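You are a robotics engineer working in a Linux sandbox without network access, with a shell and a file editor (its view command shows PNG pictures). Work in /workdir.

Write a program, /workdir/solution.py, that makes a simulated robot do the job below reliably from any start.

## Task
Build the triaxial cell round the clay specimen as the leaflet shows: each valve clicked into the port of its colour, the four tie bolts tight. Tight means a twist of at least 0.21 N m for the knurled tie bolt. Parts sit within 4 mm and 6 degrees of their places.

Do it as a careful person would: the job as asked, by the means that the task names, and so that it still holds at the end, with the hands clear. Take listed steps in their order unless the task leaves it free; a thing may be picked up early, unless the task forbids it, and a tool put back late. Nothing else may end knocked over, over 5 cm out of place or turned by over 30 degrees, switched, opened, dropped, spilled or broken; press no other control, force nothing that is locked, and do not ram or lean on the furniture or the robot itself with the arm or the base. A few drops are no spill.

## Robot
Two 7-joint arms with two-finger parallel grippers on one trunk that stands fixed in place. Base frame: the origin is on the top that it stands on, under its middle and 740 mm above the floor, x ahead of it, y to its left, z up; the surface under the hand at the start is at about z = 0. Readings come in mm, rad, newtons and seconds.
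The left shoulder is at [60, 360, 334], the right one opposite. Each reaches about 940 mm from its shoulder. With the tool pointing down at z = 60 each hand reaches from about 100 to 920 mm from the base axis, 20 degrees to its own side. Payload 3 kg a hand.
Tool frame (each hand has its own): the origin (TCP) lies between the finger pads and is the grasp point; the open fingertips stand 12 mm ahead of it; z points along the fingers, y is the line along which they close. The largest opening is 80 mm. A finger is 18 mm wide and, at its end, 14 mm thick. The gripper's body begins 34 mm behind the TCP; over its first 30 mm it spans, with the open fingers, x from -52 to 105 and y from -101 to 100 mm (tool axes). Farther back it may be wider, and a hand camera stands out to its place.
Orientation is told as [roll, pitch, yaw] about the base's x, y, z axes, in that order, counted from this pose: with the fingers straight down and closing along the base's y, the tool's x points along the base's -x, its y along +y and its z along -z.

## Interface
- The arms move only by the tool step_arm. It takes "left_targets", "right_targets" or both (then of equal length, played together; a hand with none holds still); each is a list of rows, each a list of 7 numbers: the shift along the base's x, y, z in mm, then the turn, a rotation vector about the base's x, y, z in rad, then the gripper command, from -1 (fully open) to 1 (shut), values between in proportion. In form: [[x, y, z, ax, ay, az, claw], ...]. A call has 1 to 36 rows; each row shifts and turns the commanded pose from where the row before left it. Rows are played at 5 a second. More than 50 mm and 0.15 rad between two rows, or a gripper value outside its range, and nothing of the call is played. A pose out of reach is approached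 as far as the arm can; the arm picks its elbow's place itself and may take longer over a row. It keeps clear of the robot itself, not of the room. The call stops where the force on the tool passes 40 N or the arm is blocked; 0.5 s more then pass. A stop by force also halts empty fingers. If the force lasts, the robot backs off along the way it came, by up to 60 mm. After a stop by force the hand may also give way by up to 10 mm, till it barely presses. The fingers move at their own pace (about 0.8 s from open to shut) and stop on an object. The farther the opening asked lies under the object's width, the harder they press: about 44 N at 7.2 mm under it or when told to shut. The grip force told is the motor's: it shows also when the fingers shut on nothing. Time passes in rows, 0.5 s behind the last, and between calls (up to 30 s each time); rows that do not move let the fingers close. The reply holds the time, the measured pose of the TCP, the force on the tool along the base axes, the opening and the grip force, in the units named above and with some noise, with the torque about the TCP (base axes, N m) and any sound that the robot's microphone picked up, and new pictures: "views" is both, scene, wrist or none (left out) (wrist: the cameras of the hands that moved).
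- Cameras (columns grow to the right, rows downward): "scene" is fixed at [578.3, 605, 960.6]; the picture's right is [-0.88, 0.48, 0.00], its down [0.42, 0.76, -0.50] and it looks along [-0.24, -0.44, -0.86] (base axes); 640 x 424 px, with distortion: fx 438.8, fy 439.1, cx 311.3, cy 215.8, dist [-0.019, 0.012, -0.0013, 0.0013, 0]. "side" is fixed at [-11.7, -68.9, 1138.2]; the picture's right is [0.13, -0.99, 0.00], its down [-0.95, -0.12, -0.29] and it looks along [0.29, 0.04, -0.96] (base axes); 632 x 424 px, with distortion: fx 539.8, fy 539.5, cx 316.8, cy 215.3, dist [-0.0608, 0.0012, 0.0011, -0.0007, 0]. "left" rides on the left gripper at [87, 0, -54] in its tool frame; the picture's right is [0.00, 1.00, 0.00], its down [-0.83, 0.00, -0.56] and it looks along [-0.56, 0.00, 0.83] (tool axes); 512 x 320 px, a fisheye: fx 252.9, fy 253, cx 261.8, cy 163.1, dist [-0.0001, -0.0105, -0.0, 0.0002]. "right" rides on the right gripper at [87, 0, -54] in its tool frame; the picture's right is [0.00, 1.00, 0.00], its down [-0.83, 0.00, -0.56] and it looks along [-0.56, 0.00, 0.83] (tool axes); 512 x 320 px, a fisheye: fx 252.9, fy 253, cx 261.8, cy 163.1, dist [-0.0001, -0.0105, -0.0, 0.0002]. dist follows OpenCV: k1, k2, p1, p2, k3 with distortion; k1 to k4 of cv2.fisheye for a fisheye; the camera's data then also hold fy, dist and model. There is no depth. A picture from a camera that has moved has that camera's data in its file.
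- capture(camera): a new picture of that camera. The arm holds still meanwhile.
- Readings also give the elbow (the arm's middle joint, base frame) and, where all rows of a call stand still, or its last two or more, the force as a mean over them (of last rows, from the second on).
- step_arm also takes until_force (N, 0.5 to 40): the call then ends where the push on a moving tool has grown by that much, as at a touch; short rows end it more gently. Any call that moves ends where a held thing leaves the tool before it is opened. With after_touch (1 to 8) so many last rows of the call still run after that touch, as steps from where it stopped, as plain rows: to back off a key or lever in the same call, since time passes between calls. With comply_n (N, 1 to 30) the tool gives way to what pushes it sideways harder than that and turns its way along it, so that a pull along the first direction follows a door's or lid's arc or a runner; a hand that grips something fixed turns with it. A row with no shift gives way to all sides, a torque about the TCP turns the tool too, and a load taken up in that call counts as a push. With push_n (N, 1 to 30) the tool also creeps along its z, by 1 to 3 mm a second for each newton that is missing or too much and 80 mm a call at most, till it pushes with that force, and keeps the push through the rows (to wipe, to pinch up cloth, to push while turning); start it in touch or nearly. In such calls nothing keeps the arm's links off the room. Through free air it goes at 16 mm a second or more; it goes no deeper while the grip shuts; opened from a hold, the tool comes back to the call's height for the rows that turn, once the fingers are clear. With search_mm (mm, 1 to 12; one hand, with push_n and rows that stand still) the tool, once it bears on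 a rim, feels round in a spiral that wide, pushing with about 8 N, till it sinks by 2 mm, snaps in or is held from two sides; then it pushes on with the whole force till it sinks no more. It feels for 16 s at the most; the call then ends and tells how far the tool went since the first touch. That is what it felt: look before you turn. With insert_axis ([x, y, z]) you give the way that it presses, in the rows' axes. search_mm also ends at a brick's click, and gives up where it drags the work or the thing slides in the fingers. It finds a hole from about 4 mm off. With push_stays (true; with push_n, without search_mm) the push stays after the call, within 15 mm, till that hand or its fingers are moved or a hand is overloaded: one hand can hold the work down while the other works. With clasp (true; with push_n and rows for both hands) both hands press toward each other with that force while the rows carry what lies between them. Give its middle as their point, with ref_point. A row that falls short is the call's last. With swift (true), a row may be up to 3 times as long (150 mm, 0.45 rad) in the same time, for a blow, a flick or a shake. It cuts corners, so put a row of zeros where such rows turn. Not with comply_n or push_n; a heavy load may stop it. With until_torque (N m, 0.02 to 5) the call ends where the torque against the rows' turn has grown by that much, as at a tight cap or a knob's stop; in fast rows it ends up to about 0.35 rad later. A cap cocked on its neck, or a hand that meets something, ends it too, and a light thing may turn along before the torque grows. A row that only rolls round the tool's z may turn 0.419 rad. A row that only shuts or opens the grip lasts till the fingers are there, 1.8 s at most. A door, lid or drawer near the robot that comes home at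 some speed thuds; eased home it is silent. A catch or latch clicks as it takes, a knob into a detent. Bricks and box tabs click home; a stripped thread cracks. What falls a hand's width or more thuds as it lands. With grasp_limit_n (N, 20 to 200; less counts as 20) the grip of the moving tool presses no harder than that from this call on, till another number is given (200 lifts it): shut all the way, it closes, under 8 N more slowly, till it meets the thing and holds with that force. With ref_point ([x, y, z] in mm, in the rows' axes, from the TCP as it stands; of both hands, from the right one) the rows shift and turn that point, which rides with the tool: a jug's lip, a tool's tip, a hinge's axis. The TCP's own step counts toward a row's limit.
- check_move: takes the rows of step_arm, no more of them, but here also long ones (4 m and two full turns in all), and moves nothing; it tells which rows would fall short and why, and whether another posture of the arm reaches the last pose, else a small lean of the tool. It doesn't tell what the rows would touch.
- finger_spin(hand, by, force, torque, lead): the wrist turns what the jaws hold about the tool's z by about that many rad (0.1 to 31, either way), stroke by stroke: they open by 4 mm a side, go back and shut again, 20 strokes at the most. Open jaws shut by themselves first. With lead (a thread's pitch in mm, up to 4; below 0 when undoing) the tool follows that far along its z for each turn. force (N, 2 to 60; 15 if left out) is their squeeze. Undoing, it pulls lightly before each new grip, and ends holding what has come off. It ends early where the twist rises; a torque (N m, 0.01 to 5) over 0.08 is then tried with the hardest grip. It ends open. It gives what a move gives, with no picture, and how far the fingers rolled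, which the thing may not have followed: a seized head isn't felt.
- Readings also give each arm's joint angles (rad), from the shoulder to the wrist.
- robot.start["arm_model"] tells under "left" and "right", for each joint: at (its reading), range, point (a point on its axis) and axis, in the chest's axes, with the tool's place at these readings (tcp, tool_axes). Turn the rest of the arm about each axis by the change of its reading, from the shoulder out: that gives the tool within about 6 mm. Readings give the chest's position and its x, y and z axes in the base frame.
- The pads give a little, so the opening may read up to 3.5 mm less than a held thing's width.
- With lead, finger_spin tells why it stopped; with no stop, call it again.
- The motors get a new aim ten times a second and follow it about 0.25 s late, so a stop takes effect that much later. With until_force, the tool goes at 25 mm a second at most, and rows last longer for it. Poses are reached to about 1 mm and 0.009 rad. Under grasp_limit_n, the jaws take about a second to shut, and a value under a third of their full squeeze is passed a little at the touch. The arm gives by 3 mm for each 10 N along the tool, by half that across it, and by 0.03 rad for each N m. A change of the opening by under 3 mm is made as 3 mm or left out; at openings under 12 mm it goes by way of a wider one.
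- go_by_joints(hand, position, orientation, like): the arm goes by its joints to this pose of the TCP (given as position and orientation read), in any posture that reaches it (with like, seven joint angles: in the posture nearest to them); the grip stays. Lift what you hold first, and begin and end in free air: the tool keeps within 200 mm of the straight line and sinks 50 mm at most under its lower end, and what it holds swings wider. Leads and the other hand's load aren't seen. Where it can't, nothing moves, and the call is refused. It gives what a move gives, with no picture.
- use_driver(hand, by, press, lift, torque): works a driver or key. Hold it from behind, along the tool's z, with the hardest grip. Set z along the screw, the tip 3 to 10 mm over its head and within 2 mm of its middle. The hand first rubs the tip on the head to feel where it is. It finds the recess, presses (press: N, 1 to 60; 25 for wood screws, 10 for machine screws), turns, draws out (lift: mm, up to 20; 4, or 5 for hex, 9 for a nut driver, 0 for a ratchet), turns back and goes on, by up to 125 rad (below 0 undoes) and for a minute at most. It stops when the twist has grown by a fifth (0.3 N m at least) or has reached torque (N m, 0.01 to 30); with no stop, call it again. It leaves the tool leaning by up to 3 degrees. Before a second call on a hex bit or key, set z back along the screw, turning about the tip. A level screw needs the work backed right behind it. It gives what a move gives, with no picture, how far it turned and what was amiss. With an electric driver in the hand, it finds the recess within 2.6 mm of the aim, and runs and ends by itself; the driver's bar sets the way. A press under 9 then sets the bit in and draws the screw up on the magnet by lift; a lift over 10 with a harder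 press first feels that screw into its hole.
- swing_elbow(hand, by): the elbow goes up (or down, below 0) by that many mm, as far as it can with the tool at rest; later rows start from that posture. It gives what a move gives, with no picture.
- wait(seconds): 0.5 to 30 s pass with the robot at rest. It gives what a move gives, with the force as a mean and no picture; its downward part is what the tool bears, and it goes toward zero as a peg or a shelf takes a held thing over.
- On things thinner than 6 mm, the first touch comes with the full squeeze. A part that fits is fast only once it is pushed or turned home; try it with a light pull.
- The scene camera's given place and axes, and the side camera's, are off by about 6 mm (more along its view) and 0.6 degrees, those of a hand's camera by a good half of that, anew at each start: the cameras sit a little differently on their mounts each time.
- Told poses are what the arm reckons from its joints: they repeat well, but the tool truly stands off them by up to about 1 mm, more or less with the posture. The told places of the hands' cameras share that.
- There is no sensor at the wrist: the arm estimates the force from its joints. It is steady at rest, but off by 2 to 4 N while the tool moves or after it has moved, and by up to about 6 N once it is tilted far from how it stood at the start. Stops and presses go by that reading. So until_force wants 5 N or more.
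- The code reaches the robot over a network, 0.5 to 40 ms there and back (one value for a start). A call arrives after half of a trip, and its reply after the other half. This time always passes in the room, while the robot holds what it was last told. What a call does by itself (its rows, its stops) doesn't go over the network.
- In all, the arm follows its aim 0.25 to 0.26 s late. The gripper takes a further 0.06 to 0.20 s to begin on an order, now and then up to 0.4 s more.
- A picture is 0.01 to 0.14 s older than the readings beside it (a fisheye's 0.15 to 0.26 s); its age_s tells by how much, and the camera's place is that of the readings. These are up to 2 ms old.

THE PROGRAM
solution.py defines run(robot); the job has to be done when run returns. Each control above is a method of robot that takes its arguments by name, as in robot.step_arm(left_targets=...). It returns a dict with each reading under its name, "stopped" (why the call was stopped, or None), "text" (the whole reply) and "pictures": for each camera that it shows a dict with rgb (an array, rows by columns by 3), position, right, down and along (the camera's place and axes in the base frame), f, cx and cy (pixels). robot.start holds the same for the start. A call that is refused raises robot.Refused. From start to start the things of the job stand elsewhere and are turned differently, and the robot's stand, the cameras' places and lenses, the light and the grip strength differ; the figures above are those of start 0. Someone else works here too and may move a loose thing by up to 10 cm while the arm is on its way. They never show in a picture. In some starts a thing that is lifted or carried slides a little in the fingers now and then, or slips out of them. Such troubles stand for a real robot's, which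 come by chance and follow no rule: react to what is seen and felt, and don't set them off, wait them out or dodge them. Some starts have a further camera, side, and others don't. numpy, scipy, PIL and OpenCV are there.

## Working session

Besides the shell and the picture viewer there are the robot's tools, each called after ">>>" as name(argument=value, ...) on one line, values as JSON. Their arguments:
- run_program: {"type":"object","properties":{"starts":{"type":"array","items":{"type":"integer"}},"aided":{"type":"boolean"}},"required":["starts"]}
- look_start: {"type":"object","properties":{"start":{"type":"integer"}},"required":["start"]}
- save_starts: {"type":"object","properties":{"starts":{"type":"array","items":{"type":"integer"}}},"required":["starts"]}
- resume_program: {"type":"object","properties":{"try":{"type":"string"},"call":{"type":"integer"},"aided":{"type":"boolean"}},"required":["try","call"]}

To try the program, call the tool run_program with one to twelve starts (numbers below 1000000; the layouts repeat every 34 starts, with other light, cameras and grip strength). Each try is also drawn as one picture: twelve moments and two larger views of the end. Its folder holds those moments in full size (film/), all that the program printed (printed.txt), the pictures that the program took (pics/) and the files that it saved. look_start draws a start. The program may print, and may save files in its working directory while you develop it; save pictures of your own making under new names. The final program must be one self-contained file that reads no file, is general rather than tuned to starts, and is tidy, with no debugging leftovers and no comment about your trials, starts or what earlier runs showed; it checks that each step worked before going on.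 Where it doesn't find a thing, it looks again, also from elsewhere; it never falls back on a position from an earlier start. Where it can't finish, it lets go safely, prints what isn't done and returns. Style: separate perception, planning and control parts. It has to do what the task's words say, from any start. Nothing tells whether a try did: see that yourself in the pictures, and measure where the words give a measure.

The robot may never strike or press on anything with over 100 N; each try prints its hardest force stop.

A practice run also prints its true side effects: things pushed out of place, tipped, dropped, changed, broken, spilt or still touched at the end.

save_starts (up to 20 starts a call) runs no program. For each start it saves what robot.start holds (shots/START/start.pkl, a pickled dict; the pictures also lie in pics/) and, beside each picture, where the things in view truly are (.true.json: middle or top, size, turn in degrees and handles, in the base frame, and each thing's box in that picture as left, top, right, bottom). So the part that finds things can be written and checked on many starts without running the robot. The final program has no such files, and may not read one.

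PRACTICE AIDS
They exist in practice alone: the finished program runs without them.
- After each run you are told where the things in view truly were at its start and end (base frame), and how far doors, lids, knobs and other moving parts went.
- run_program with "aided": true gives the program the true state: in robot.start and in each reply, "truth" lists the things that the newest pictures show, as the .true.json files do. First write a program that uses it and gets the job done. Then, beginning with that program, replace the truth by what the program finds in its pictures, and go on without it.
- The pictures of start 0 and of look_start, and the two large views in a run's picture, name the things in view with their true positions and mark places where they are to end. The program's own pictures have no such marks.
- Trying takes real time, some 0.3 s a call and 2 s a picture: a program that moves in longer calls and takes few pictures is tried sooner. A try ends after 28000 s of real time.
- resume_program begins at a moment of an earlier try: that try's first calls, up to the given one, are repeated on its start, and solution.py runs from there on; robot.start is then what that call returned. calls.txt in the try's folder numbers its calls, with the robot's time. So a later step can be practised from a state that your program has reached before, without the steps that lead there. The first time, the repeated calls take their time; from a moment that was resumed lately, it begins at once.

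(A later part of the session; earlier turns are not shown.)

```bash
cd /workdir; cat src/k_steps.py
```

```text
# Where each stacked part's underside comes to rest, and the height that it must clear to get there.
SEATS = {"ring": (22.0, 44), "stone 1": (44.0, 44), "specimen": (50.4, 50.4), "stone 2": (126.4, 126.4),
         "cap": (132.8, 132.8), "chamber": (27.0, 154), "plate": (161.0, 167)}
PLATE_TOP = SEATS["plate"][0] + PLATE_FACE
BUSH_TOP = 207.0
VALVE_SEAT = 12.0
THREAD_START, THREAD_END, PITCH = 19.3, 11.5, 1.25
FREE_RUN = 5.2 * 2 * np.pi
TIGHT = 0.21
PISTON_SEAT = 147.0
ANVIL_SOCKET = 6.5


class Builder(Workshop):
    """The steps of the leaflet."""

    def __init__(self, robot):
        super().__init__(robot)
        self.wound = dict.fromkeys(BOLTS, 0.0)
        self.snug = set()
        self.attempt = 0

    # ---- setting a part on the cell ----

    def refit(self, view, name):
        """The pose of a part of the cell, brought up to date if there is a view."""
        if view:
            self.locate(view, self.landmark)
            if self.landmark == "plate":
                base = measure([self.of(view, "base")], "base", self.things["base"], vec(1, 1, 0, 0, 0, 0.01), reach=3)
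                if base.quality > 0.7 and base.seen > 60:
                    self.things["base"] = base.pose
        return self.things[name]

    def seat_on(self, name, height, point=(0, 0, 0)):
        """A seat is a function from a view, or None, to a point and the direction up from it."""
        return lambda view: (vec(self.refit(view, name)(point)[:2], height), EZ)

    def bring(self, arm, seat, lift):
        """Carries the load to that high above its seat, and returns the tool pose that sets it there."""
        self.park(self.rig.other(arm))
        beneath = [name for name in ["base"] + self.fitted if kind_of(name) not in ("valve", "bolt")]
        for _ in range(3):
            yaw = self.things["base"].yaw if arm.load == "plate" else None
            planned = self.go(arm, setting_options(arm.held, seat(None)[0], lift, yaw), without=beneath, load=False).way[0]
            tool = self.aim(arm, planned, seat)
            change = planned.twist_to(tool)
            if norm(change[:3]) < 12 and norm(change[3:]) < 0.2:
                return tool
        raise Trouble(f"the {arm.load} does not come to its place")

    def aim(self, arm, tool, seat):
        """Corrects a tool pose for setting the load on its seat, by a picture of both."""
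        view = self.rig.look(arm)
        self.check_load(arm, view)
        point, axis = seat(view)
        return aligned(tool, arm.held, point, axis, self.things["base"].yaw if arm.load == "plate" else None)

    def hover(self, arm, seat, depth):
        """Brings the load to just above what lies depth above its seat; returns the seated tool pose."""
        first = self.bring(arm, seat, depth + 35)
        self.approach(arm, first, first.R @ arm.held.axis, depth + 8)
        tool = self.aim(arm, first, seat)
        if norm(tool.p - first.p) > 12:
            raise Trouble(f"the {arm.load} or its place has moved")
        return tool

    def dab(self, arm, tool, sink, pivot=0.0):
        """Dabs round an opening with the load's end until that sinks in; returns how far off it went in.

        At the tool pose the end is thought to be level with the opening's rim.  Once in, it sinks
        freely by sink.  With a pivot, the load is not shifted but swung about a point that far up it.
        """
        end, up = tool(arm.held.p), tool.R @ arm.held.axis
        axes = np.array([np.cross(tool.R[:, 1], up), tool.R[:, 1], up])
        spread = vec(0.7 + norm(arm.held.p) / 250, 0.7) * (1 + self.attempt / 3)
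        rim, touches = -0.5, []
        for _ in range(25):
            offset = likeliest_spot([t[:2] for t in touches if t[2] > rim - sink / 2], spread) @ axes[:2]
            trial = swung(tool, end + pivot * up, end, offset) if pivot else tool.shifted(offset)
            above = trial.shifted((rim + (3 if touches else 4.5)) * up)
            if pivot:
                arm.glide(above, 40)
            arm.settle(above, 0.5, pivot)
            self.lower(arm, trial.shifted((rim - sink - 1) * up), along=pivot)
            touch = axes @ (arm.pose(arm.held.p) - end)
            if touch[2] < rim - sink / 2:
                return touch[:2] @ axes[:2]
            rim = max(rim, touch[2])
            touches.append(touch)
            arm.glide(arm.pose.shifted((rim + 3 - touch[2]) * up), 20)
        raise Trouble(f"the {arm.load} does not find its way in")

    def thread(self, arm, seat, depth, sink):
        """Feeds the load's end into an opening that lies depth above its seat; returns the seated tool pose."""
        tool = self.hover(arm, seat, depth)
        return tool.shifted(self.dab(arm, tool.shifted(depth * tool.R @ arm.held.axis), sink))

    def feed_rod(self, arm, seat, depth, short):
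        """Feeds a long rod through the plate, to that much short of its seat; returns the seated tool pose.

        Where its end goes in tells how it hangs in the fingers.
        """
        tool = self.hover(arm, seat, depth)
        point, up, closing = tool(arm.held.p), tool.R @ arm.held.axis, tool.R[:, 1]
        offset = 0.8 * self.dab(arm, tool.shifted(depth * up), 8.0)
        aside = closing * dot(offset, closing)
        arm.held = tool.inverse() * swung(tool * arm.held, tool.p, point, aside - offset)
        tool = aligned(tool, arm.held, point + aside, up)
        arm.settle(tool.shifted(dot(arm.pose.p - tool.p, up) * up))
        for height in np.linspace(depth - 10, short, int(depth / 50) + 1)[1:]:
            if self.lower(arm, tool.shifted(height * up), 10, speed=25, along=depth - height) > 3:
                raise Trouble(f"the {arm.load} sticks in the plate")
        return tool

    def release(self, arm, height):
        """Lets go of a part on the cell; returns a picture of it from where the hand has come to."""
        name, pose = arm.load, self.let_go(arm)
        self.things[name] = Pose.flat(vec(pose.p[:2], height), pose.yaw)
        self.fitted.append(name)
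        self.leave(arm)
        return self.rig.look(arm)

    def inspect(self, name, view, allowed):
        """Makes sure that a part sits on the cell's axis; if not, it counts as not fitted."""
        for yaw in (0.0, 2.1, None):
            if view:
                if name != "plate":
                    self.refit(view, name)
                fit = measure_around([self.of(view, name)], name, self.things[name])
                if fit.quality > look_of(name).least - 0.05:
                    break
            if yaw is None:
                self.fitted.remove(name)
                self.lost[name] = self.things[name]
                raise Trouble(f"the {name} is not on the cell")
            view = self.view_from(self.things[name].p, 260, yaw)
        self.things[name] = fit.pose
        marks = BOLT_HOLES if name == "plate" else np.zeros((1, 3))
        off = cdist(fit.pose(marks)[:, :2], self.things["base"](marks)[:, :2]).min(1).max()
        if off > min(allowed + 0.5 * self.attempt, 3.5):
            self.fitted.remove(name)
            raise Trouble(f"the {name} sits {off:.1f} mm off")

    # ---- the steps ----

    def fit_valve(self, name):
        arm = self.take(name)
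        self.rig.sounds.clear()
        tool = self.thread(arm, self.seat_on("base", VALVE_SEAT, PORTS[VALVES.index(name)]), DECK + 0.6 - VALVE_SEAT, 2.9)
        unloaded = arm.force[2]
        for _ in range(14):
            if any("snap" in sound for sound in self.rig.sounds):
                return self.release(arm, VALVE_SEAT)
            if arm.force[2] - unloaded > 29 or arm.shift(vec(0.6 * (tool.p - arm.pose.p)[:2], -1.8, 0, 0, 0), 10):
                break
        raise Trouble(f"the {name} does not click")

    def fit_valves(self):
        """Fits the valves, each time the one that is easiest to grasp."""
        failures = {name: 0 for name in VALVES if name not in self.fitted}
        while failures:
            plans = {name: self.best_for_either(grasps(name, self.things[name]), name)
                     for name in failures if name in self.things}
            name = min(failures, key=lambda name: 100 * failures[name] + (plans[name].cost if plans.get(name) else 50))
            try:
                self.persist(self.fit_valve, name, attempts=3)
                del failures[name]
            except Trouble:
                failures[name] += 1
                self.empty_hands()
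                if failures[name] == 3:
                    raise

    def stack(self, name):
        view = None
        if name not in self.fitted:
            arm = self.take(name)
            height, clears = SEATS[name]
            let_go_at = SPIGOT_TOP + 0.7 if name == "ring" else height
            tool = self.hover(arm, self.seat_on("chamber" if name == "plate" else "base", let_go_at), clears - let_go_at)
            for level in sorted({clears - let_go_at + 3.5, 12 if name == "chamber" else 3.5}, reverse=True):
                if self.lower(arm, tool.shifted(level * EZ), 8 if level > 4 else 6, speed=25 if name == "chamber" else 8) > 3:
                    raise Trouble(f"something is in the way of the {name}")
                arm.settle(tool.shifted(level * EZ), 0.5)
            if self.lower(arm, tool, beyond=0 if name == "ring" else 1.5) > 2.5:
                raise Trouble(f"the {name} does not go down to its seat")
            view = self.release(arm, height)
        self.inspect(name, view, 3.0 if name == "ring" else 2.0)

    def bolt_seat(self, name):
        """The line from a bolt's threaded hole in the base through the plate's hole above it."""
        def seat(view):
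            above = self.refit(view, "plate")(BOLT_HOLES + PLATE_FACE * EZ)
            thread = self.things["base"](BOLT_HOLES[BOLTS.index(name)] + THREAD_START * EZ)
            return thread, unit(above[norm(above - thread).argmin()] - thread)
        return seat

    def find_thread(self, arm, tool):
        """Feels for the base's hole with a bolt that runs through the plate, near its seated tool pose."""
        lead_in = DECK - THREAD_START
        self.dab(arm, tool.shifted(lead_in * tool.R @ arm.held.axis), lead_in - 0.3, PLATE_TOP - 5 - DECK)

    def insert_bolt(self, name):
        arm = self.take(name)
        self.find_thread(arm, self.feed_rod(arm, self.bolt_seat(name), PLATE_TOP - THREAD_START, 8))
        self.release(arm, THREAD_START)

    def head_of(self, name, view=None):
        """Where a bolt in the cell is to be gripped."""
        foot, up = self.bolt_seat(name)(view)
        return vec((foot + up * (PLATE_TOP - THREAD_START))[:2], self.things[name].p[2] + GRIPS["bolt"].height)

    def strokes(self, name, angles, force):
        """Grips a bolt's head again and again; yields the arm and the angle that it may turn by each time."""
        grip, head = GRIPS["bolt"], self.head_of(name)
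        plan = self.best_for_either(winding_options(head, angles), name)
        if plan is None:
            raise Trouble(f"no hand has room to turn the {name}")
        arm = self.enter(plan)
        tool = plan.option.way[-2].shifted(self.head_of(name, self.rig.look(arm)) - head)
        self.approach(arm, tool, guarded=22)
        while True:
            self.grasp(arm, name, Pose(tool.p - grip.height * EZ), grip._replace(force=force))
            arm.load = None
            yield arm, plan.option.note.angle
            arm.set_opening(grip.release)
            bolt = self.things[name]
            sunk = (max(THREAD_START - PITCH * self.wound[name] / (2 * np.pi), THREAD_END) - bolt.p[2]) * EZ
            tool, self.things[name] = tool.shifted(sunk), bolt.shifted(sunk)
            arm.roll(-((tool.yaw - arm.pose.yaw + 0.3) % (2 * np.pi) - 0.3))
            arm.settle(tool)

    def take_hand_off(self, arm):
        arm.set_opening(arm.grip.release)
        self.leave(arm)

    def run_down(self, name):
        """Starts a bolt in its thread, which a light pull proves, and screws it nearly home."""
        idle = 0.0
        for arm, stroke in self.strokes(name, (4.4, 3.2, 2.0), 20):
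            stroke = min(stroke, FREE_RUN - self.wound[name])
            arm.shift(vec(0, 0, -0.7 if self.wound[name] else -1.5, 0, 0, 0), 10)
            if arm.roll(stroke):
                raise Trouble(f"the {name} does not turn")
            arm.log_state()
            if self.wound[name] or arm.is_held_down():
                self.wound[name] += stroke
            else:
                idle += stroke
            if self.wound[name] > FREE_RUN - 0.3:
                return self.take_hand_off(arm)
            if idle > 4 * np.pi:
                arm.load = name
                self.find_thread(arm, arm.pose.shifted((THREAD_START - DECK) * EZ))
                self.let_go(arm)
                raise Trouble(f"the {name} has not caught its thread")

    def draw_tight(self, name):
        """Turns a bolt until it holds against a good twist; returns the angle that it took."""
        before, free, twist = self.wound[name], None, 0.0
        for arm, stroke in self.strokes(name, (3.2, 2.0) if name not in self.snug else (2.0,), 200):
            free = arm.twist() if free is None else free
            start, turned = arm.pose.yaw, 0.0
            while turned < stroke - 0.5:
                if arm.roll(stroke - 0.2 - turned, 0.1, until_torque=0.3):
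                    arm.roll(0.2, 0.1)
                last, twist = twist, arm.twist() - free
                turned = (start - arm.pose.yaw + 0.3) % (2 * np.pi) - 0.3
                arm.log_state(twist, turned)
                if twist > TIGHT + 0.07 or min(last, twist) > TIGHT:
                    self.wound[name] += turned
                    self.snug.add(name)
                    self.take_hand_off(arm)
                    return self.wound[name] - before
            self.wound[name] += turned
            if self.wound[name] - before > 6 * np.pi:
                raise Trouble(f"the {name} does not get tight")

    def tighten(self):
        """Runs the bolts down and draws them tight crosswise, round by round, until none gives any more."""
        for name in BOLTS:
            self.persist(self.run_down, name)
        for _ in range(4):
            if max([self.persist(self.draw_tight, name) for name in BOLTS]) < 0.7:
                break

    def fit_piston(self, name):
        view = None
        if name not in self.fitted:
            arm = self.take(name)
            tool = self.feed_rod(arm, self.seat_on("plate", PISTON_SEAT), BUSH_TOP - PISTON_SEAT, 12)
            arm.settle(tool.shifted(12 * EZ))
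            if self.lower(arm, tool, 5, beyond=5, speed=5) > 4:
                raise Trouble("the piston does not reach the cap's recess")
            view = self.release(arm, (arm.pose * arm.held).p[2])

    def fit_anvil(self, name):
        view = None
        if name not in self.fitted:
            arm = self.take(name)
            height = self.things["piston"].p[2] + TURNED["piston"][0][2] - ANVIL_SOCKET
            self.thread(arm, self.seat_on("plate", height), ANVIL_SOCKET, ANVIL_SOCKET - 1)
            view = self.release(arm, height)
        self.inspect(name, view, 3.0)

    # ---- the whole ----

    def persist(self, step, *arguments, attempts=6):
        """Does a step; after a trouble it puts things right and tries again."""
        for self.attempt in range(attempts):
            try:
                if self.attempt:
                    self.recover()
                return step(*arguments)
            except Trouble as trouble:
                print(f"Trouble: {trouble}.")
                if self.attempt == attempts - 1:
                    raise

    def empty_hands(self):
        """Gets the hands out of the work, and puts down on the table what they hold."""
        self.lost.clear()
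        self.recover()
        for arm in self.arms:
            if arm.load:
                self.set_aside(arm)

    def stand_back(self):
        self.empty_hands()
        for arm in self.arms:
            self.park(arm)

    def steps(self):
        """The leaflet's steps in their order, each with its title."""
        def tried(step, *arguments):
            return lambda: self.persist(step, *arguments)

        return [("finding the parts", tried(self.get_bearings)), ("valves", self.fit_valves),
                *[(name, tried(self.stack, name)) for name in SEATS],
                *[(name, tried(self.insert_bolt, name)) for name in BOLTS], ("tightening", self.tighten),
                ("piston", tried(self.fit_piston, "piston")), ("anvil", tried(self.fit_anvil, "anvil"))]


def run(robot):
    job = Builder(robot)
    steps = job.steps()
    try:
        while steps:
            steps[0][1]()
            steps.pop(0)
        print("The cell is built.")
    except Trouble:
        print("Not done:", ", ".join(title for title, _ in steps))
    try:
        job.persist(job.stand_back, attempts=3)
    except Trouble:
        print("The arms could not be taken back to their places of rest.")
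```

```bash
cd /workdir; cat src/h_ctrl.py src/j_job.py
```

```text
# ============================================================================
# Control
# ============================================================================

class Trouble(Exception):
    """A step did not go as planned; it can be tried again."""


class Arm:
    """One arm with its gripper and camera."""

    OPEN = 80.0

    def __init__(self, rig, hand):
        self.rig, self.robot, self.hand = rig, rig.robot, hand
        self.chain = Chain(rig.robot.start, hand)
        self.eye = Eye()
        if hand in rig.robot.start["pictures"]:
            self.eye.note(self.pose, rig.robot.start["pictures"][hand])
        self.asked_opening = self.OPEN
        self.load = self.held = self.grip = None
        self.way_out = None
        self.shunned = []

    def reading(self, name):
        return np.array(self.rig.reply[f"{self.hand}_{name}"], float)

    @property
    def q(self):
        return self.reading("joint angles")

    @property
    def pose(self):
        return Pose(self.reading("position"), Rotation.from_euler("xyz", self.reading("orientation")).as_matrix() @ TOOL_DOWN)

    @property
    def opening(self):
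        return float(self.reading("width"))

    @property
    def force(self):
        return self.reading("wrist_force")

    @property
    def holds(self):
        return self.load is not None and self.opening > 0.45 * self.grip.width

    def carried(self, opening=None, load=True):
        """Spheres round all that rides with the tool."""
        parts = [self.chain.hand, finger_spheres(self.opening if opening is None else opening)]
        if load and self.load:
            parts.append(load_spheres(self.load, self.held))
        return np.vstack(parts)

    def spheres(self, q=None, load=True):
        """Spheres round the whole arm, as it stands or in posture q."""
        carried = self.carried(load=load)
        centres = self.chain.spheres(self.q if q is None else q, carried)
        return np.c_[centres, vec(self.chain.links[:, 3], carried[:, 3])]

    def call(self, control, **arguments):
        try:
            self.rig.reply = getattr(self.robot, control)(**arguments)
        except self.robot.Refused as refusal:
            raise Trouble(f"{control} was refused: {refusal}") from None
        self.rig.sounds += [line for line in self.rig.reply["text"].splitlines() if line.startswith("heard")]
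        return self.rig.reply

    def play(self, twists, **options):
        """Plays rows; returns why they were stopped, or None."""
        rows = [[*map(float, twist), 1 - 2 * self.asked_opening / self.OPEN] for twist in twists]
        for first in range(0, len(rows), 36):
            reply = self.call("step_arm", **{f"{self.hand}_targets": rows[first:first + 36]}, **options)
            if reply["stopped"]:
                return reply["stopped"]
        return None

    def shift(self, twist, speed, **options):
        count = int(np.ceil(max(norm(twist[:3]) / (speed / 5), norm(twist[3:]) / 0.1, 1)))
        return self.play([twist / count] * count, **options)

    def glide(self, pose, speed=100.0, **options):
        """A straight move that is meant to meet nothing."""
        stopped = self.shift(self.pose.twist_to(pose), speed, **options)
        if stopped or norm(self.pose.p - pose.p) > 6:
            raise Trouble(f"the {self.hand} hand did not arrive: {stopped or 'out of reach'}")

    def way_to(self, pose, along=0.0):
        """The shift that a point that far up the load, or else the TCP, has to make to get to a tool pose."""
        point = self.held(along * EZ) if self.load else np.zeros(3)
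        return pose(point) - self.pose(point)

    def settle(self, pose, within=0.7, along=0.0):
        """Trims the tool's pose, which a single move reaches to about 1 mm."""
        for _ in range(3):
            way = self.way_to(pose, along)
            if norm(self.pose.twist_to(pose)[3:]) > 0.011:
                self.glide(pose, 40)
            elif norm(way) > within:
                self.glide(self.pose.shifted(way), 40)

    def feel(self, by, force=6.0, speed=10.0):
        """Moves until the tool is pushed back with that force; tells whether it was."""
        return self.shift(vec(by, 0, 0, 0), speed, until_force=force) is not None

    def set_opening(self, opening, force=None):
        self.asked_opening = float(np.clip(opening, 0, self.OPEN))
        self.play([np.zeros(6)], **({} if force is None else {"grasp_limit_n": force}))

    def is_held_down(self):
        """Tells by a light pull whether the thing in the jaws is fast; puts it down again if it is not."""
        height = self.pose.p[2]
        fast = self.feel(5 * EZ, 6) and self.pose.p[2] - height < 2.5
        if not fast:
            self.feel(-7 * EZ)
        return fast

    def roll(self, angle, step=0.4, **options):
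        """Turns about the tool's own axis, clockwise as seen from the wrist."""
        count = int(np.ceil(abs(angle) / step))
        return self.play([vec(0, 0, 0, self.pose.axis * angle / count)] * count, **options)

    def rest(self, seconds=0.5):
        self.call("wait", seconds=seconds)

    def twist(self, readings=6):
        """The torque against a clockwise turn of the tool, as a mean of some readings."""
        torques = []
        for _ in range(readings):
            self.rest()
            torques.append(-dot(self.reading("ft_torque"), self.pose.axis))
        return np.mean(torques)

    def go_to_posture(self, q):
        """A straight joint move.  One that is refused is made in halves, a short one by rows."""
        pose = self.chain.pose(q)
        try:
            reply = self.call("go_by_joints", hand=self.hand, position=pose.p.tolist(),
                              orientation=Rotation.from_matrix(pose.R @ TOOL_DOWN).as_euler("xyz").tolist(),
                              like=self.chain.to_ask_for(q).tolist())
        except Trouble:
            if np.abs(q - self.q).max() < 0.12:
                return self.glide(pose)
            self.go_to_posture((self.q + q) / 2)
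            return self.go_to_posture(q)
        if reply["stopped"]:
            raise Trouble(f"the {self.hand} arm was stopped on its way: {reply['stopped']}")

    def distance_from(self, q):
        """How far any part of the arm is from where it would be in posture q."""
        here, there = self.chain.spheres(np.array([self.q, q]), self.chain.hand)
        return norm(here - there).max()


class Rig:
    """Both arms, and what is known of the things around them."""

    def __init__(self, robot):
        self.robot, self.reply = robot, robot.start
        self.arms = {hand: Arm(self, hand) for hand in ("left", "right")}
        self.things = {}
        self.sounds = []
        self.rng = np.random.default_rng(0)

    def other(self, arm):
        return self.arms["right" if arm.hand == "left" else "left"]

    def room(self, arm, without=(), other_q=None):
        other = self.other(arm)
        spheres = other.spheres(other_q, other.load not in without)
        return Room(arm.chain, other.chain, spheres, solids_of(self.things, without), arm.shunned)

    def look(self, arm):
        """A picture from an arm's camera, taken at rest."""
        arm.rest()
        picture = self.robot.capture(camera=arm.hand)["pictures"][arm.hand]
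        arm.eye.note(arm.pose, picture)
        links = arm.spheres()[np.flatnonzero(arm.chain.link_of < 4)]
        view = View(picture, arm.eye, arm.opening, np.vstack([links, self.other(arm).spheres(load=False)]))
        return view.behind(MAST + [s for a in self.arms.values() for s in robot_solids(a.chain)])

    def travel(self, arm, goal):
        """Takes an arm to a posture through free air."""
        for _ in range(4):
            if arm.distance_from(goal) < 3:
                return
            path = Router(self.room(arm), arm.q, goal, arm.carried(), arm.load is not None, self.rng).route()
            if path is None:
                raise Trouble(f"no way for the {arm.hand} arm")
            for leg in [leg for a, b in zip([arm.q] + path, path) for leg in legs(arm.chain, a, b)]:
                arm.go_to_posture(leg)
                if arm.distance_from(leg) > 30:
                    break
            else:
                return
        raise Trouble(f"the {arm.hand} arm does not take the planned posture")


# ============================================================================
# The job
# ============================================================================

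WayOut = namedtuple("WayOut", "point direction")


class Workshop:
    """The robot's moves, looks and grasps, of which the steps of the job are made."""

    def __init__(self, robot):
        self.rig = Rig(robot)
        self.things, self.arms = self.rig.things, list(self.rig.arms.values())
        self.parked = {}
        self.fitted = []
        self.lost = {}

    # ---- getting about ----

    def plans(self, arm, options, without=(), opening=None, load=True, other_q=None):
        """The options that the arm can follow, best first."""
        room = self.rig.room(arm, without, other_q)
        steps = 1 if all(o.way[0] is o.way[-1] for o in options) else 4
        return best_ways(room, arm.hand, options, arm.carried(opening, load), arm.q, steps)

    def best_for_either(self, options, name):
        """The best plan of either arm for grasping a part, with the other arm parked; or None."""
        plans = []
        for arm, opening in itertools.product(self.arms, sorted({option.note.opening for option in options})):
            group = [option for option in options if option.note.opening == opening]
            plans += self.plans(arm, group, [name], opening, other_q=self.parked[self.rig.other(arm).hand])[:1]
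        return min(plans, key=lambda plan: plan.cost, default=None)

    def travel(self, arm, posture):
        """A posture that the arm fails to come to is shunned from then on."""
        try:
            self.rig.travel(arm, posture)
        except Trouble:
            if arm.holds or not arm.load:
                arm.shunned.append(posture)
            raise

    def go(self, arm, options, **how):
        """Takes the arm to the entry of the best option, and returns that option."""
        plans = self.plans(arm, options, **how)
        if not plans:
            raise Trouble(f"the {arm.hand} hand has no room")
        self.travel(arm, plans[0].entry)
        return plans[0].option

    def enter(self, plan):
        """Clears the other arm away, and brings the plan's arm to its entry."""
        arm = self.rig.arms[plan.hand]
        self.park(self.rig.other(arm))
        arm.set_opening(plan.option.note.opening)
        self.travel(arm, plan.entry)
        return arm

    def park(self, arm):
        if arm.hand not in self.parked:
            self.go(arm, parking_options(arm.chain.side))
            self.parked[arm.hand] = arm.q
        self.rig.travel(arm, self.parked[arm.hand])

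    def approach(self, arm, tool, direction=EZ, short=0.0, guarded=0.0):
        """Lines up with a pose and goes straight in, to that much short of it; the guarded end goes by feel."""
        start = tool.shifted(direction * dot(arm.pose.p - tool.p, direction))
        if norm(arm.pose.twist_to(start) * vec(1, 1, 1, 100, 100, 100)) > 2:
            arm.glide(start, 60)
        arm.way_out = WayOut(start.p, direction)
        if dot(arm.pose.p - tool.p, direction) > short + guarded + 3:
            arm.glide(tool.shifted((short + guarded) * direction), 70)
        if guarded:
            arm.settle(tool.shifted((short + guarded) * direction))
            arm.glide(tool.shifted(short * direction), 25, until_force=9)
        arm.settle(tool.shifted(short * direction))

    def lower(self, arm, tool, force=6.0, beyond=0.0, speed=8.0, along=0.0):
        """Lowers the load gently to a tool pose, or a little beyond; returns by how much it stayed short."""
        arm.feel(arm.way_to(tool, along) - beyond * EZ, force, speed)
        self.check_grip(arm)
        return arm.pose.p[2] - tool.p[2]

    def leave(self, arm):
        """Takes the hand back out the way it came in."""
        if arm.way_out:
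            point, direction = arm.way_out
            arm.glide(arm.pose.shifted(direction * dot(point - arm.pose.p, direction)), 80)
            arm.way_out = None

    # ---- looking ----

    def survey(self, yaw=0.0):
        """Pictures of the whole table, taken from above everything on it."""
        views = []
        self.things["unseen"] = Pose()
        try:
            for arm in self.arms:
                self.park(self.rig.other(arm))
                arm.set_opening(arm.OPEN)
                side, own = arm.chain.side, []
                for x, y in SURVEY_POINTS[::side]:
                    self.go(arm, viewing_options(arm.eye, vec(x, side * y, 0), 430, side * yaw, 0.3 + abs(yaw)))
                    own.append(self.rig.look(arm))
                arm.eye.white = np.median([view.table_colour() for view in own], axis=0)
                views += own
        finally:
            del self.things["unseen"]
        return views

    def calibrate(self, arm):
        """Turns the hand round above the base, at two heights, to learn how its camera sits."""
        self.park(self.rig.other(arm))
        base, views = self.things["base"], []
        for height, yaws in ((260, (-3, -1, 1, 3)), (130, (3.4, 1.2, -1.2, -3.4))):
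            for yaw in yaws:
                for plan in self.plans(arm, hovering_options(base([0, -24, 0]), height, yaw * np.pi / 4))[:1]:
                    self.travel(arm, plan.entry)
                    views.append(self.of(self.rig.look(arm), "base"))
        fit = calibrate(views, base)
        if fit is None or fit.quality < 0.7:
            raise Trouble(f"the {arm.hand} camera's pictures of the base do not agree")
        self.things["base"] = fit.pose
        return fit

    def get_bearings(self):
        """Finds all things on the table, and learns how the two cameras sit."""
        views = self.survey()
        stock = take_stock(views)
        if len(stock) <= len(STOCK):
            views += self.survey(np.pi / 2)
            stock = take_stock(views)
        if not {"base", "leaflet", "bolt rack"} <= set(stock):
            raise Trouble("the base, the leaflet or the bolt rack is not seen")
        self.things.update(stock)
        for arm in self.arms[::-1]:
            self.calibrate(arm)
        self.things.update(take_stock(views), base=self.things["base"])

    def of(self, view, name):
        """The view as far as nothing else hides that part in it."""
        loads = {arm.load: arm.pose * arm.held for arm in self.arms if arm.load}
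        return view.behind(solids_of({**self.things, **loads}, [name]))

    @property
    def landmark(self):
        """The part by which the cell is found: the base, until the plate hides it."""
        return "plate" if "plate" in self.fitted else "base"

    def note(self, name, pose):
        """Notes where a part is; the rest of the cell goes along with its landmark."""
        if name == self.landmark:
            moved = pose * self.things[name].inverse()
            self.things.update({part: moved * self.things[part] for part in ["base"] + self.fitted})
        self.things[name] = pose
        self.lost.pop(name, None)

    def locate(self, view, name):
        """Finds a resting part in a close view, at its known place or not far from it."""
        view, known = self.of(view, name), self.things[name]
        fit = measure_around([view], name, known)
        pose = fit.pose
        if fit.quality < look_of(name).least - 0.05:
            pose = find([view], name, self.things, [(resting_as(name, known), known.p, 130)])
        if pose is None:
            self.lost[name] = known
            raise Trouble(f"the {name} is not where it was")
        self.note(name, pose)
        return pose

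    def view_from(self, point, distance, yaw):
        """A picture of a point, taken by the nearest free hand."""
        arm = min((arm for arm in self.arms if not arm.load), key=lambda arm: norm(arm.chain.shoulder - point))
        self.park(self.rig.other(arm))
        arm.set_opening(arm.OPEN)
        self.go(arm, viewing_options(arm.eye, point, distance, yaw, 1.0))
        return self.rig.look(arm)

    def seek(self, name):
        """Looks for a part round where it was last, from several sides, and then all over the table."""
        last, pose = self.lost.get(name), None

        def found_in(views, centre, reach):
            trials = [(resting_as(name, last), last.p, 130)] if last else []
            if name != self.landmark:
                trials += hiding_places(name, self.things, centre, reach)
            return find([self.of(view, name) for view in views], name, self.things, trials)

        if name != self.landmark:
            self.things.pop(name, None)
        if last:
            pose = found_in([self.view_from(last.p - 50 * heading(yaw), 310, yaw) for yaw in (0, 2.1, -2.1)], last.p, 190)
        for yaw in (0.0, np.pi / 2) if not any(arm.load for arm in self.arms) else ():
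            pose = pose or found_in(self.survey(yaw), TABLE_MIDDLE, TABLE_REACH)
        if pose is None:
            raise Trouble(f"the {name} is not to be found")
        self.note(name, pose)

    # ---- grasping and letting go ----

    def check_grip(self, arm):
        if not arm.holds:
            raise Trouble(f"the {arm.load} has left the hand")

    def check_load(self, arm, view):
        """Makes sure that the hand still holds its load, and sees how it lies there now."""
        self.check_grip(arm)
        fit = measure_held(view, arm.load, arm.held)
        if fit.quality > 0.3:
            arm.held = fit.pose

    def grasp(self, arm, name, pose, grip):
        tool = arm.pose
        arm.set_opening(0, grip.force)
        width = arm.opening
        if abs(width - grip.width) > 3 if grip.width else width < 5:
            arm.set_opening(grip.opening)
            raise Trouble(f"the jaws shut to {width:.0f} mm on the {name}")
        arm.load, arm.grip, arm.held = name, grip._replace(width=width), closed_on(tool, pose, grip)

    def let_go(self, arm):
        """Opens the jaws; returns where that leaves the load."""
        pose = arm.pose * arm.held
        arm.set_opening(arm.grip.release)
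        arm.load = None
        return pose

    def pick(self, name, options_for):
        """Picks a part up by the best of options_for(pose), after a close look; returns the arm."""
        for _ in range(4):
            planned = self.things[name]
            plan = self.best_for_either(options_for(planned), name)
            if plan is None:
                raise Trouble(f"no hand has room at the {name}")
            arm, grip = self.enter(plan), plan.option.note
            pose = self.locate(self.rig.look(arm), name)
            shift = pose(grip.height * EZ) - planned(grip.height * EZ)
            if norm(shift) < 4 and angle_between(planned.axis, pose.axis) < 0.15:
                break
        else:
            raise Trouble(f"the {name} does not keep its place")
        swing = rotvec_of(turn_onto(planned.axis, pose.axis))
        try:
            self.approach(arm, plan.option.way[0].nudged(vec(shift, swing)), guarded=26)
            self.grasp(arm, name, pose, grip)
        except Trouble:
            arm.shunned.append(plan.inner)
            raise
        del self.things[name]
        self.leave(arm)
        self.check_grip(arm)
        return arm

    def set_aside(self, arm):
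        """Puts the load down on an open stretch of table."""
        name = arm.load
        self.park(self.rig.other(arm))
        spots = free_spots(self.rig.room(arm), arm.pose, name, arm.held, arm.carried(arm.grip.release, load=False))
        tool = self.go(arm, spots, opening=arm.grip.release, load=False).way[0]
        self.approach(arm, tool, short=20)
        self.lower(arm, tool, speed=15)
        pose = self.let_go(arm)
        self.things[name] = settled(name, pose)
        self.leave(arm)
        self.locate(self.rig.look(arm), name)

    def hand_over(self, giver):
        """Passes a part that is held low to the other hand, which takes its top; returns that arm."""
        taker, name = self.rig.other(giver), giver.load
        grip = GRIPS[kind_of(name)]
        self.check_load(giver, self.rig.look(giver))
        for _ in range(3):
            held = giver.held
            grip = grip._replace(height=max(grip.height, giver.grip.height + 24, held.inverse().p[2] + 24))
            for offer in self.plans(giver, offering_options(held, grip.height, giver.chain.side)):
                tool = offer.option.way[0]
                takes = self.plans(taker, taking_options(tool, tool * held, grip), [name], grip.opening, other_q=offer.inner)
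                if takes:
                    break
            else:
                self.set_aside(giver)
                raise Trouble(f"the hands have no room to pass the {name}")
            self.travel(giver, offer.inner)
            self.check_load(giver, self.rig.look(giver))
            if angle_between(held.axis, giver.held.axis) < 0.12:
                break
        taker.set_opening(grip.opening)
        self.travel(taker, takes[0].entry)
        view = self.rig.look(taker)
        self.check_grip(giver)
        pose = measure([view], name, giver.pose * giver.held, vec(1.5, 1.5, 1.5, 0.01, 0.01, 0.01), reach=6).pose
        take = min((o.way[0] for o in taking_options(giver.pose, pose, grip)), key=lambda t: norm(taker.pose.twist_to(t)[3:]))
        self.approach(taker, take, -take.axis, guarded=18)
        self.grasp(taker, name, pose, grip)
        self.let_go(giver)
        giver.way_out = WayOut(backed_off(giver.pose).p, -giver.pose.axis)
        self.leave(giver)
        self.leave(taker)
        return taker

    def take(self, name):
        """Gets a part into a hand, by its top; returns the arm."""
        arm = next((arm for arm in self.arms if arm.load == name), None)
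        if arm and arm.grip.width and arm.held.axis[2] < -0.85:
            return arm
        if arm and abs(arm.held.axis[1]) > 0.7:
            self.set_aside(arm)
            arm = None
        if arm is None:
            if name not in self.things:
                self.seek(name)
            for _ in range(3 if kind_of(name) == "valve" else 0):
                plan = self.best_for_either(grasps(name, self.things[name]), name)
                if plan and plan.cost < 7 or abs(self.things[name].axis[2]) > 0.8:
                    break
                self.set_aside(self.pick(name, pinches))
            arm = self.pick(name, lambda pose: grasps(name, pose))
        return arm if arm.held.axis[2] < -0.7 else self.hand_over(arm)

    def recover(self):
        """Brings the hands back into free air after a trouble, and looks for what has gone astray."""
        for arm in sorted(self.arms, key=lambda arm: arm.way_out is None):
            arm.rest()
            if arm.load and not arm.holds:
                self.lost[arm.load], arm.load = settled(arm.load, arm.pose * arm.held), None
            if not arm.load and arm.asked_opening == 0:
                arm.set_opening(arm.grip.release)
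            self.leave(arm)
        for name in list(self.lost):
            self.seek(name)
```

```bash
cd /workdir; cat src/a_head.py src/c_parts.py src/g_moves.py
```

```text
"""Build the triaxial cell round the clay specimen, in the leaflet's order.

The file has five parts: the parts' dimensions and plain geometry, perception,
planning, control, and the job itself.  Lengths are in mm, angles in rad.
"""
import copy
import itertools
from collections import namedtuple

import cv2
import numpy as np
from scipy import ndimage
from scipy.optimize import least_squares
from scipy.sparse.csgraph import dijkstra
from scipy.spatial.distance import cdist
from scipy.spatial.transform import Rotation

# ============================================================================
# The parts.  Each has its origin in the middle of its underside and z upward.
# ============================================================================

COLOURS = ("red", "blue", "green", "yellow")
VALVES = [f"valve {colour}" for colour in COLOURS]
BOLTS = [f"bolt {number}" for number in (1, 2, 3, 4)]
DECK = 22.0
SPIGOT_TOP = 33.0
PEDESTAL_TOP = 44.0
PORTS = np.array([[x, -92.0, DECK] for x in (-57, -19, 19, 57)])
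BOLT_HOLES = np.array([[x, y, 0.0] for x, y in ((-44, -44), (44, 44), (44, -44), (-44, 44))])
PLATE_FACE = 18.0
RACK_HOLES = np.array([[x, 0.0, 0.0] for x in (-100, -50, 0, 50, 100)])
LEAFLET_FACE = Pose(R=turn(-EY * 0.96))

# Round parts as (radius, bottom, top) sections.
TURNED = {
    "valve": [(4, 0, 12), (8, 12, 32), (10, 32, 47)],
    "ring": [(46.5, 0, 5)],
    "stone": [(19, 0, 6.4)],
    "specimen": [(19, 0, 76)],
    "cap": [(19, 0, 21)],
    "chamber": [(46, 0, 140)],
    "bolt": [(4, 0, 167), (14, 167, 191)],
    "piston": [(6, 0, 115)],
    "anvil": [(13, 0, 22)],
}
SHAPES = {kind: [Solid.cylinder(*s) for s in sections] for kind, sections in TURNED.items()}
SHAPES.update({
    "base": [Solid.block((-75, 75), (-112, 64), (0, DECK)), Solid.cylinder(39, 0, SPIGOT_TOP),
             Solid.cylinder(19, 0, PEDESTAL_TOP)],
    "plate": [Solid.block((-57, 57), (-57, 57), (0, PLATE_FACE)), Solid.cylinder(16, 0, 46)],
    "tray": [Solid.block((-125, 125), (-50, 50), (0, 8))],
    "valve stand": [Solid.block((-90, 90), (-22, 22), (0, 22))],
    "bolt rack": [Solid.block((-125, 125), (-30, 30), (0, 50))],
    "unseen": [Solid.block((150, 900), (-800, 800), (0, 270))],
    "leaflet": [Solid.block((0, 310), (-212, 212), (-250, 0)).at(LEAFLET_FACE)],
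})


def kind_of(name):
    """'valve red' is a valve and 'stone 2' a stone."""
    return name if name in SHAPES else name.split()[0]


def opaque(name):
    """The solids of a part that hide what is behind them."""
    return [] if name in ("ring", "chamber") else SHAPES[kind_of(name)]


def solids_of(things, without=()):
    return [s.at(pose) for name, pose in things.items() if name not in without for s in SHAPES[kind_of(name)]]


# ============================================================================
# Planning: where a hand may go to look, to grasp and to put down
# ============================================================================

YAWS = np.radians(np.arange(-180, 180, 15))
SURVEY_POINTS = [(470, 60), (130, 110), (250, 260), (480, 290), (480, 540), (230, 550)]


def standing(cost, pose):
    return Option(cost, [pose, pose], None)


def parking_options(side):
    return [standing(abs(yaw - 1), Pose.tool(vec(260, side * 740, 430), side * yaw)) for yaw in (1.0, 0.7, 1.3)]


def viewing_options(eye, point, distance, yaw=0.0, insist=0.3):
    """Tool poses that aim the hand's camera at a point, best of all from straight above."""
    options = []
    for turned, tilt, farther in itertools.product(YAWS[::2], (0.6, 0.45, 0.3), (0, 50, 120)):
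        sight = Pose.tool(point, yaw + turned, tilt).R @ eye.mount([0, 0, distance + farther])
        cost = 3 * (0.6 - tilt) + insist * abs(turned) + farther / 200
        options.append(standing(cost, Pose.tool(point - sight, yaw + turned, tilt)))
    return options


def hovering_options(point, height, yaw):
    """Upright tool poses straight above a point, near that height and yaw."""
    return [standing(4 * abs(turned) + higher / 30, Pose.tool(vec(point[:2], height + higher), yaw + turned))
            for turned in (0, 0.3, -0.3, 0.6, -0.6) for higher in (0, 30, 60, 100, 150)]


# height and offset place the TCP on the part; width is what the jaws then read.
Grip = namedtuple("Grip", "height offset opening force width release lean")
GRIPS = {
    "valve": Grip(45, 0, 32, 200, 19, 28, 0.0),
    "ring": Grip(13, 43, 22, 30, 6.8, 16, 0.0),
    "stone": Grip(13, 0, 52, 30, 36.5, 46, 0.0),
    "specimen": Grip(62, 0, 52, 20, 37.8, 48, 0.5),
    "cap": Grip(16, 0, 52, 30, 37.2, 48, 0.4),
    "chamber": Grip(134, 43, 22, 200, 7, 16, 0.3),
    "plate": Grip(35, 0, 48, 200, 32, 44, 0.3),
    "bolt": Grip(184, 0, 42, 200, 27.5, 38, 0.3),
    "piston": Grip(106, 0, 28, 200, 12, 22, 0.3),
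    "anvil": Grip(16, 0, 40, 30, 25.6, 36, 0.4),
}
# A part that lies or stands on its head is held low, so that the other hand can take its top.
LOW_GRIPS = {
    "valve": Grip(19, 0, 28, 200, 15, 28, 0.0),
    "specimen": Grip(32, 0, 52, 20, 37.8, 48, 0.0),
    "cap": Grip(3, 0, 52, 30, 37.2, 48, 0.0),
    "bolt": Grip(125, 0, 22, 200, 7.5, 20, 0.0),
    "piston": Grip(58, 0, 26, 200, 11.5, 24, 0.0),
    "anvil": Grip(3, 0, 40, 30, 25.6, 36, 0.0),
}
HOVER = 60.0


def from_above(cost, tool, lift=HOVER, note=None):
    return Option(cost, [tool, tool.shifted(lift * EZ)], note)


def grasps(name, pose):
    """The ways to grasp a part, whether it stands, lies or stands on its head."""
    kind, upness = kind_of(name), pose.axis[2]
    if upness > 0.8:
        return upright_grasps(pose, GRIPS[kind])
    if kind not in LOW_GRIPS:
        return []
    grip = LOW_GRIPS[kind]
    if upness < -0.8:
        return upright_grasps(pose, grip._replace(height=grip.height - 4))
    point = pose(grip.height * EZ) + 5 * EZ
    point[2] = max(point[2], 13.5)
    return [from_above(5 * abs(askew) + 10 * abs(tilt), Pose.tool(point, bearing(pose.axis) + askew, tilt), note=grip)
            for askew in (0, 0.2, -0.2) for tilt in (0, 0.15, -0.15)]


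def upright_grasps(pose, grip):
    tilts = sorted({share * grip.lean for share in (-1, -0.5, 0, 0.5, 1)})
    lean = turn_onto(EZ, pose.axis * np.sign(pose.axis[2]))
    options = []
    for yaw, tilt, offset in itertools.product(YAWS, tilts, sorted({grip.offset, -grip.offset})):
        R = lean @ Pose.tool(pose.p, yaw, tilt).R
        options.append(from_above(8 * abs(tilt), Pose(pose(grip.height * EZ) + offset * R[:, 1], R), HOVER + 15, grip))
    return options


def pinches(pose):
    """Any grasps of a lying valve that will do for taking it out of a tight corner."""
    rim = [np.linspace([0, -r, z], [0, r, z], 21) for r, *ends in TURNED["valve"] for z in ends]
    rim += [np.linspace([0, s * r, a], [0, s * r, b], 21) for r, a, b in TURNED["valve"] for s in (1, -1)]
    rim = np.vstack(rim) @ [np.zeros(3), np.cross(EZ, pose.axis), pose.axis] + pose.p
    options = []
    for askew in np.radians(np.arange(0, 360, 10)):
        yaw = bearing(pose.axis) + askew
        x, y = rim @ heading(yaw), rim @ heading(yaw + np.pi / 2)
        for middle in np.arange(x.min() + 2, x.max(), 2.0):
            pad, swept = np.abs(x - middle) < 8, np.abs(x - middle) < 11
            low, high = y[swept].min(), y[swept].max()
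            first, second = x[pad & (y < y[pad].min() + 0.6)], x[pad & (y > y[pad].max() - 0.6)]
            skew = max(first.min() - second.max(), second.min() - first.max(), 0) / np.ptp(y[pad])
            off_side = abs(wrap(askew, np.pi))
            if (skew < 0.35 and np.ptp(y[pad]) > 40) or (off_side < 0.55 and np.ptp(y[pad]) > 14):
                point = middle * heading(yaw) + (low + high) / 2 * heading(yaw + np.pi / 2) + (pose(23.5 * EZ)[2] + 5) * EZ
                opening = 6 * np.ceil((high - low + 5) / 6)
                grip = Grip(dot(point - pose.p, pose.axis), 0, opening, 30, None, opening + 3, 0)
                cost = 5 * abs(wrap(askew, np.pi / 2)) + abs(middle - pose(26 * EZ) @ heading(yaw)) / 8
                options += [from_above(cost + 6 * abs(tilt), Pose.tool(point + 3 * abs(tilt) * EZ, yaw, tilt), HOVER, grip)
                            for tilt in (0, 0.35, -0.35, 0.7, -0.7)]
    return options


def lowest_point(solids):
    return min(s.pose.p[2] - np.abs(s.pose.R[2]) @ s.half - s.rounding * norm(s.pose.R[2, :2]) for s in solids)


def free_spots(room, tool, name, held, carried):
    """Ways to put a held part down on an open stretch of table, where it is easy to grasp again."""
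    if tool.axis[2] > -0.9:
        tool = Pose(tool.p, turn_onto(tool.axis, -EZ) @ tool.R)
    tool = tool.shifted(-min(lowest_point(solids_of({name: tool * held})) - 0.5, tool.p[2] - 13.5) * EZ)
    shifts = np.vstack([circle(distance, 0, 16) for distance in (25, 50, 80, 120, 170, 240)])
    twists = np.array([vec(shift, 0, 0, yaw) for shift in shifts for yaw in (0, 0.8, -0.8, 1.6, -1.6, 3.0)])
    tools = [tool.nudged(twist) for twist in twists]
    lying = abs((tool * held).axis[2]) < 0.8 and kind_of(name) in LOW_GRIPS
    retake = tool.inverse() * grasps(name, tool * held)[0].way[0] if lying else Pose()
    p, R = map(np.array, zip(*((t(retake.p), t.R @ retake.R) for t in tools)))
    load = load_spheres(name, held)
    clear = np.array([room.tool_gaps(t.p, t.R, load).min() for t in tools])
    cost = crowding(ease(room.tool_gaps(p, R, carried) - 6, carried[:, 3])) + np.maximum(35 - clear, 0) / 3
    cost += norm(twists[:, :3]) / 60 + np.abs(twists[:, 5]) / 2
    return [from_above(c, t) for c, gap, t in zip(cost, clear, tools)
            if np.isfinite(c) and gap > 8 and 90 < t.p[0] < 500 and abs(t.p[1]) < 420]


def closed_on(tool, pose, grip):
    """Where a part lies in the tool frame once the jaws have shut on it and squared it."""
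    held = tool.inverse() * pose
    point = held(grip.height * EZ)
    squared = turn_onto(held.axis, EY * np.sign(held.axis[1]) if abs(held.axis[1]) > 0.7 else unit(held.axis * [1, 0, 1]))
    point[1] = np.sign(point[1]) * grip.offset
    return Pose(point - squared @ held.axis * grip.height, squared @ held.R)


def aligned(tool, held, point, axis=EZ, square_to=None):
    """The pose near that tool pose which sets a held part on a point and along an axis.

    With square_to, its sides also come parallel to that yaw.
    """
    R = turn_onto(tool.R @ held.axis, axis) @ tool.R
    if square_to is not None:
        R = turn(EZ * wrap(square_to - bearing(R @ held.R[:, 0]), np.pi / 2)) @ R
    return Pose(point - R @ held.p, R)


def setting_options(held, point, lift, square_to=None):
    yaws = YAWS if square_to is None else YAWS[::6]
    return [from_above(0, aligned(Pose.tool(point, yaw), held, point, EZ, square_to), lift) for yaw in yaws]


def backed_off(tool, by=HOVER):
    return tool.shifted(-by * tool.axis)


def offering_options(held, height, side):
    """Ways for a hand on that side to hold a part out, top first, to the other hand."""
    options = []
    best_slope = np.clip(0.8 - 0.5 * np.arctan2(held.axis[2], -held.axis[0]), 0, 0.9)
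    for x, y, z, yaw, slope in itertools.product((330, 250, 410), (0, -80, 80), (300, 380, 460), (0, 0.5, -0.5), (0, -0.3)):
        tool = Pose.tool([x, y, z], yaw - side * np.pi / 2, -best_slope - slope)
        axis = tool.R @ -EX
        tool = aligned(tool, held, tool.p - height * axis, axis)
        cost = abs(x - 330) / 150 + abs(y) / 150 + (z - 300) / 60 + abs(yaw) + abs(slope)
        options.append(Option(cost, [tool, backed_off(tool)], None))
    return options


def taking_options(giver, part, grip):
    """Grasps, from its top, of a part that another tool holds low."""
    closing = unit(giver.R[:, 1] - part.axis * dot(giver.R[:, 1], part.axis))
    options = []
    for y, tilt in itertools.product((closing, -closing), (0, 0.2, -0.2, 0.4, -0.4)):
        tool = Pose(part(grip.height * EZ), turn(tilt * y) @ np.array([np.cross(y, -part.axis), y, -part.axis]).T)
        options.append(Option(3 - 3 * dot(tool.R[:, 0], giver.axis) + 15 * abs(tilt), [tool, backed_off(tool)], grip))
    return options


def swung(pose, pivot, point, by):
    """The pose turned about a pivot, so that a point which rides with it is shifted by that much."""
    R = turn_onto(point - pivot, point + by - pivot)
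    return Pose(pivot + R @ (pose.p - pivot), R @ pose.R)


def likeliest_spot(misses, spread, catch=1.0):
    """Where to try next for a hole that lies within spread (x, y) of nought and was missed at those spots."""
    spots = grid(*np.outer(spread, np.linspace(-4, 4, 33)), 0)[:, :2]
    belief = np.exp(-norm(spots / spread) ** 1.5)
    for miss in misses:
        belief *= 0.03 + ramp(norm(spots - miss), 0.6 * catch, 1.4 * catch)
    return spots[(ramp(cdist(spots, spots), 1.4 * catch, 0.6 * catch) @ belief).argmax()]


Stroke = namedtuple("Stroke", "angle opening")


def winding_options(head, angles):
    """Ways to come down on a bolt's head and to turn it by strokes."""
    options = []
    for yaw, angle in itertools.product(YAWS[::2], angles):
        way = [Pose.tool(head, yaw - share * angle) for share in (1, 2 / 3, 1 / 3, 0)] + [Pose.tool(head + 45 * EZ, yaw)]
        options.append(Option(1.5 * (max(angles) - angle), way, Stroke(angle, GRIPS["bolt"].release)))
    return options
```

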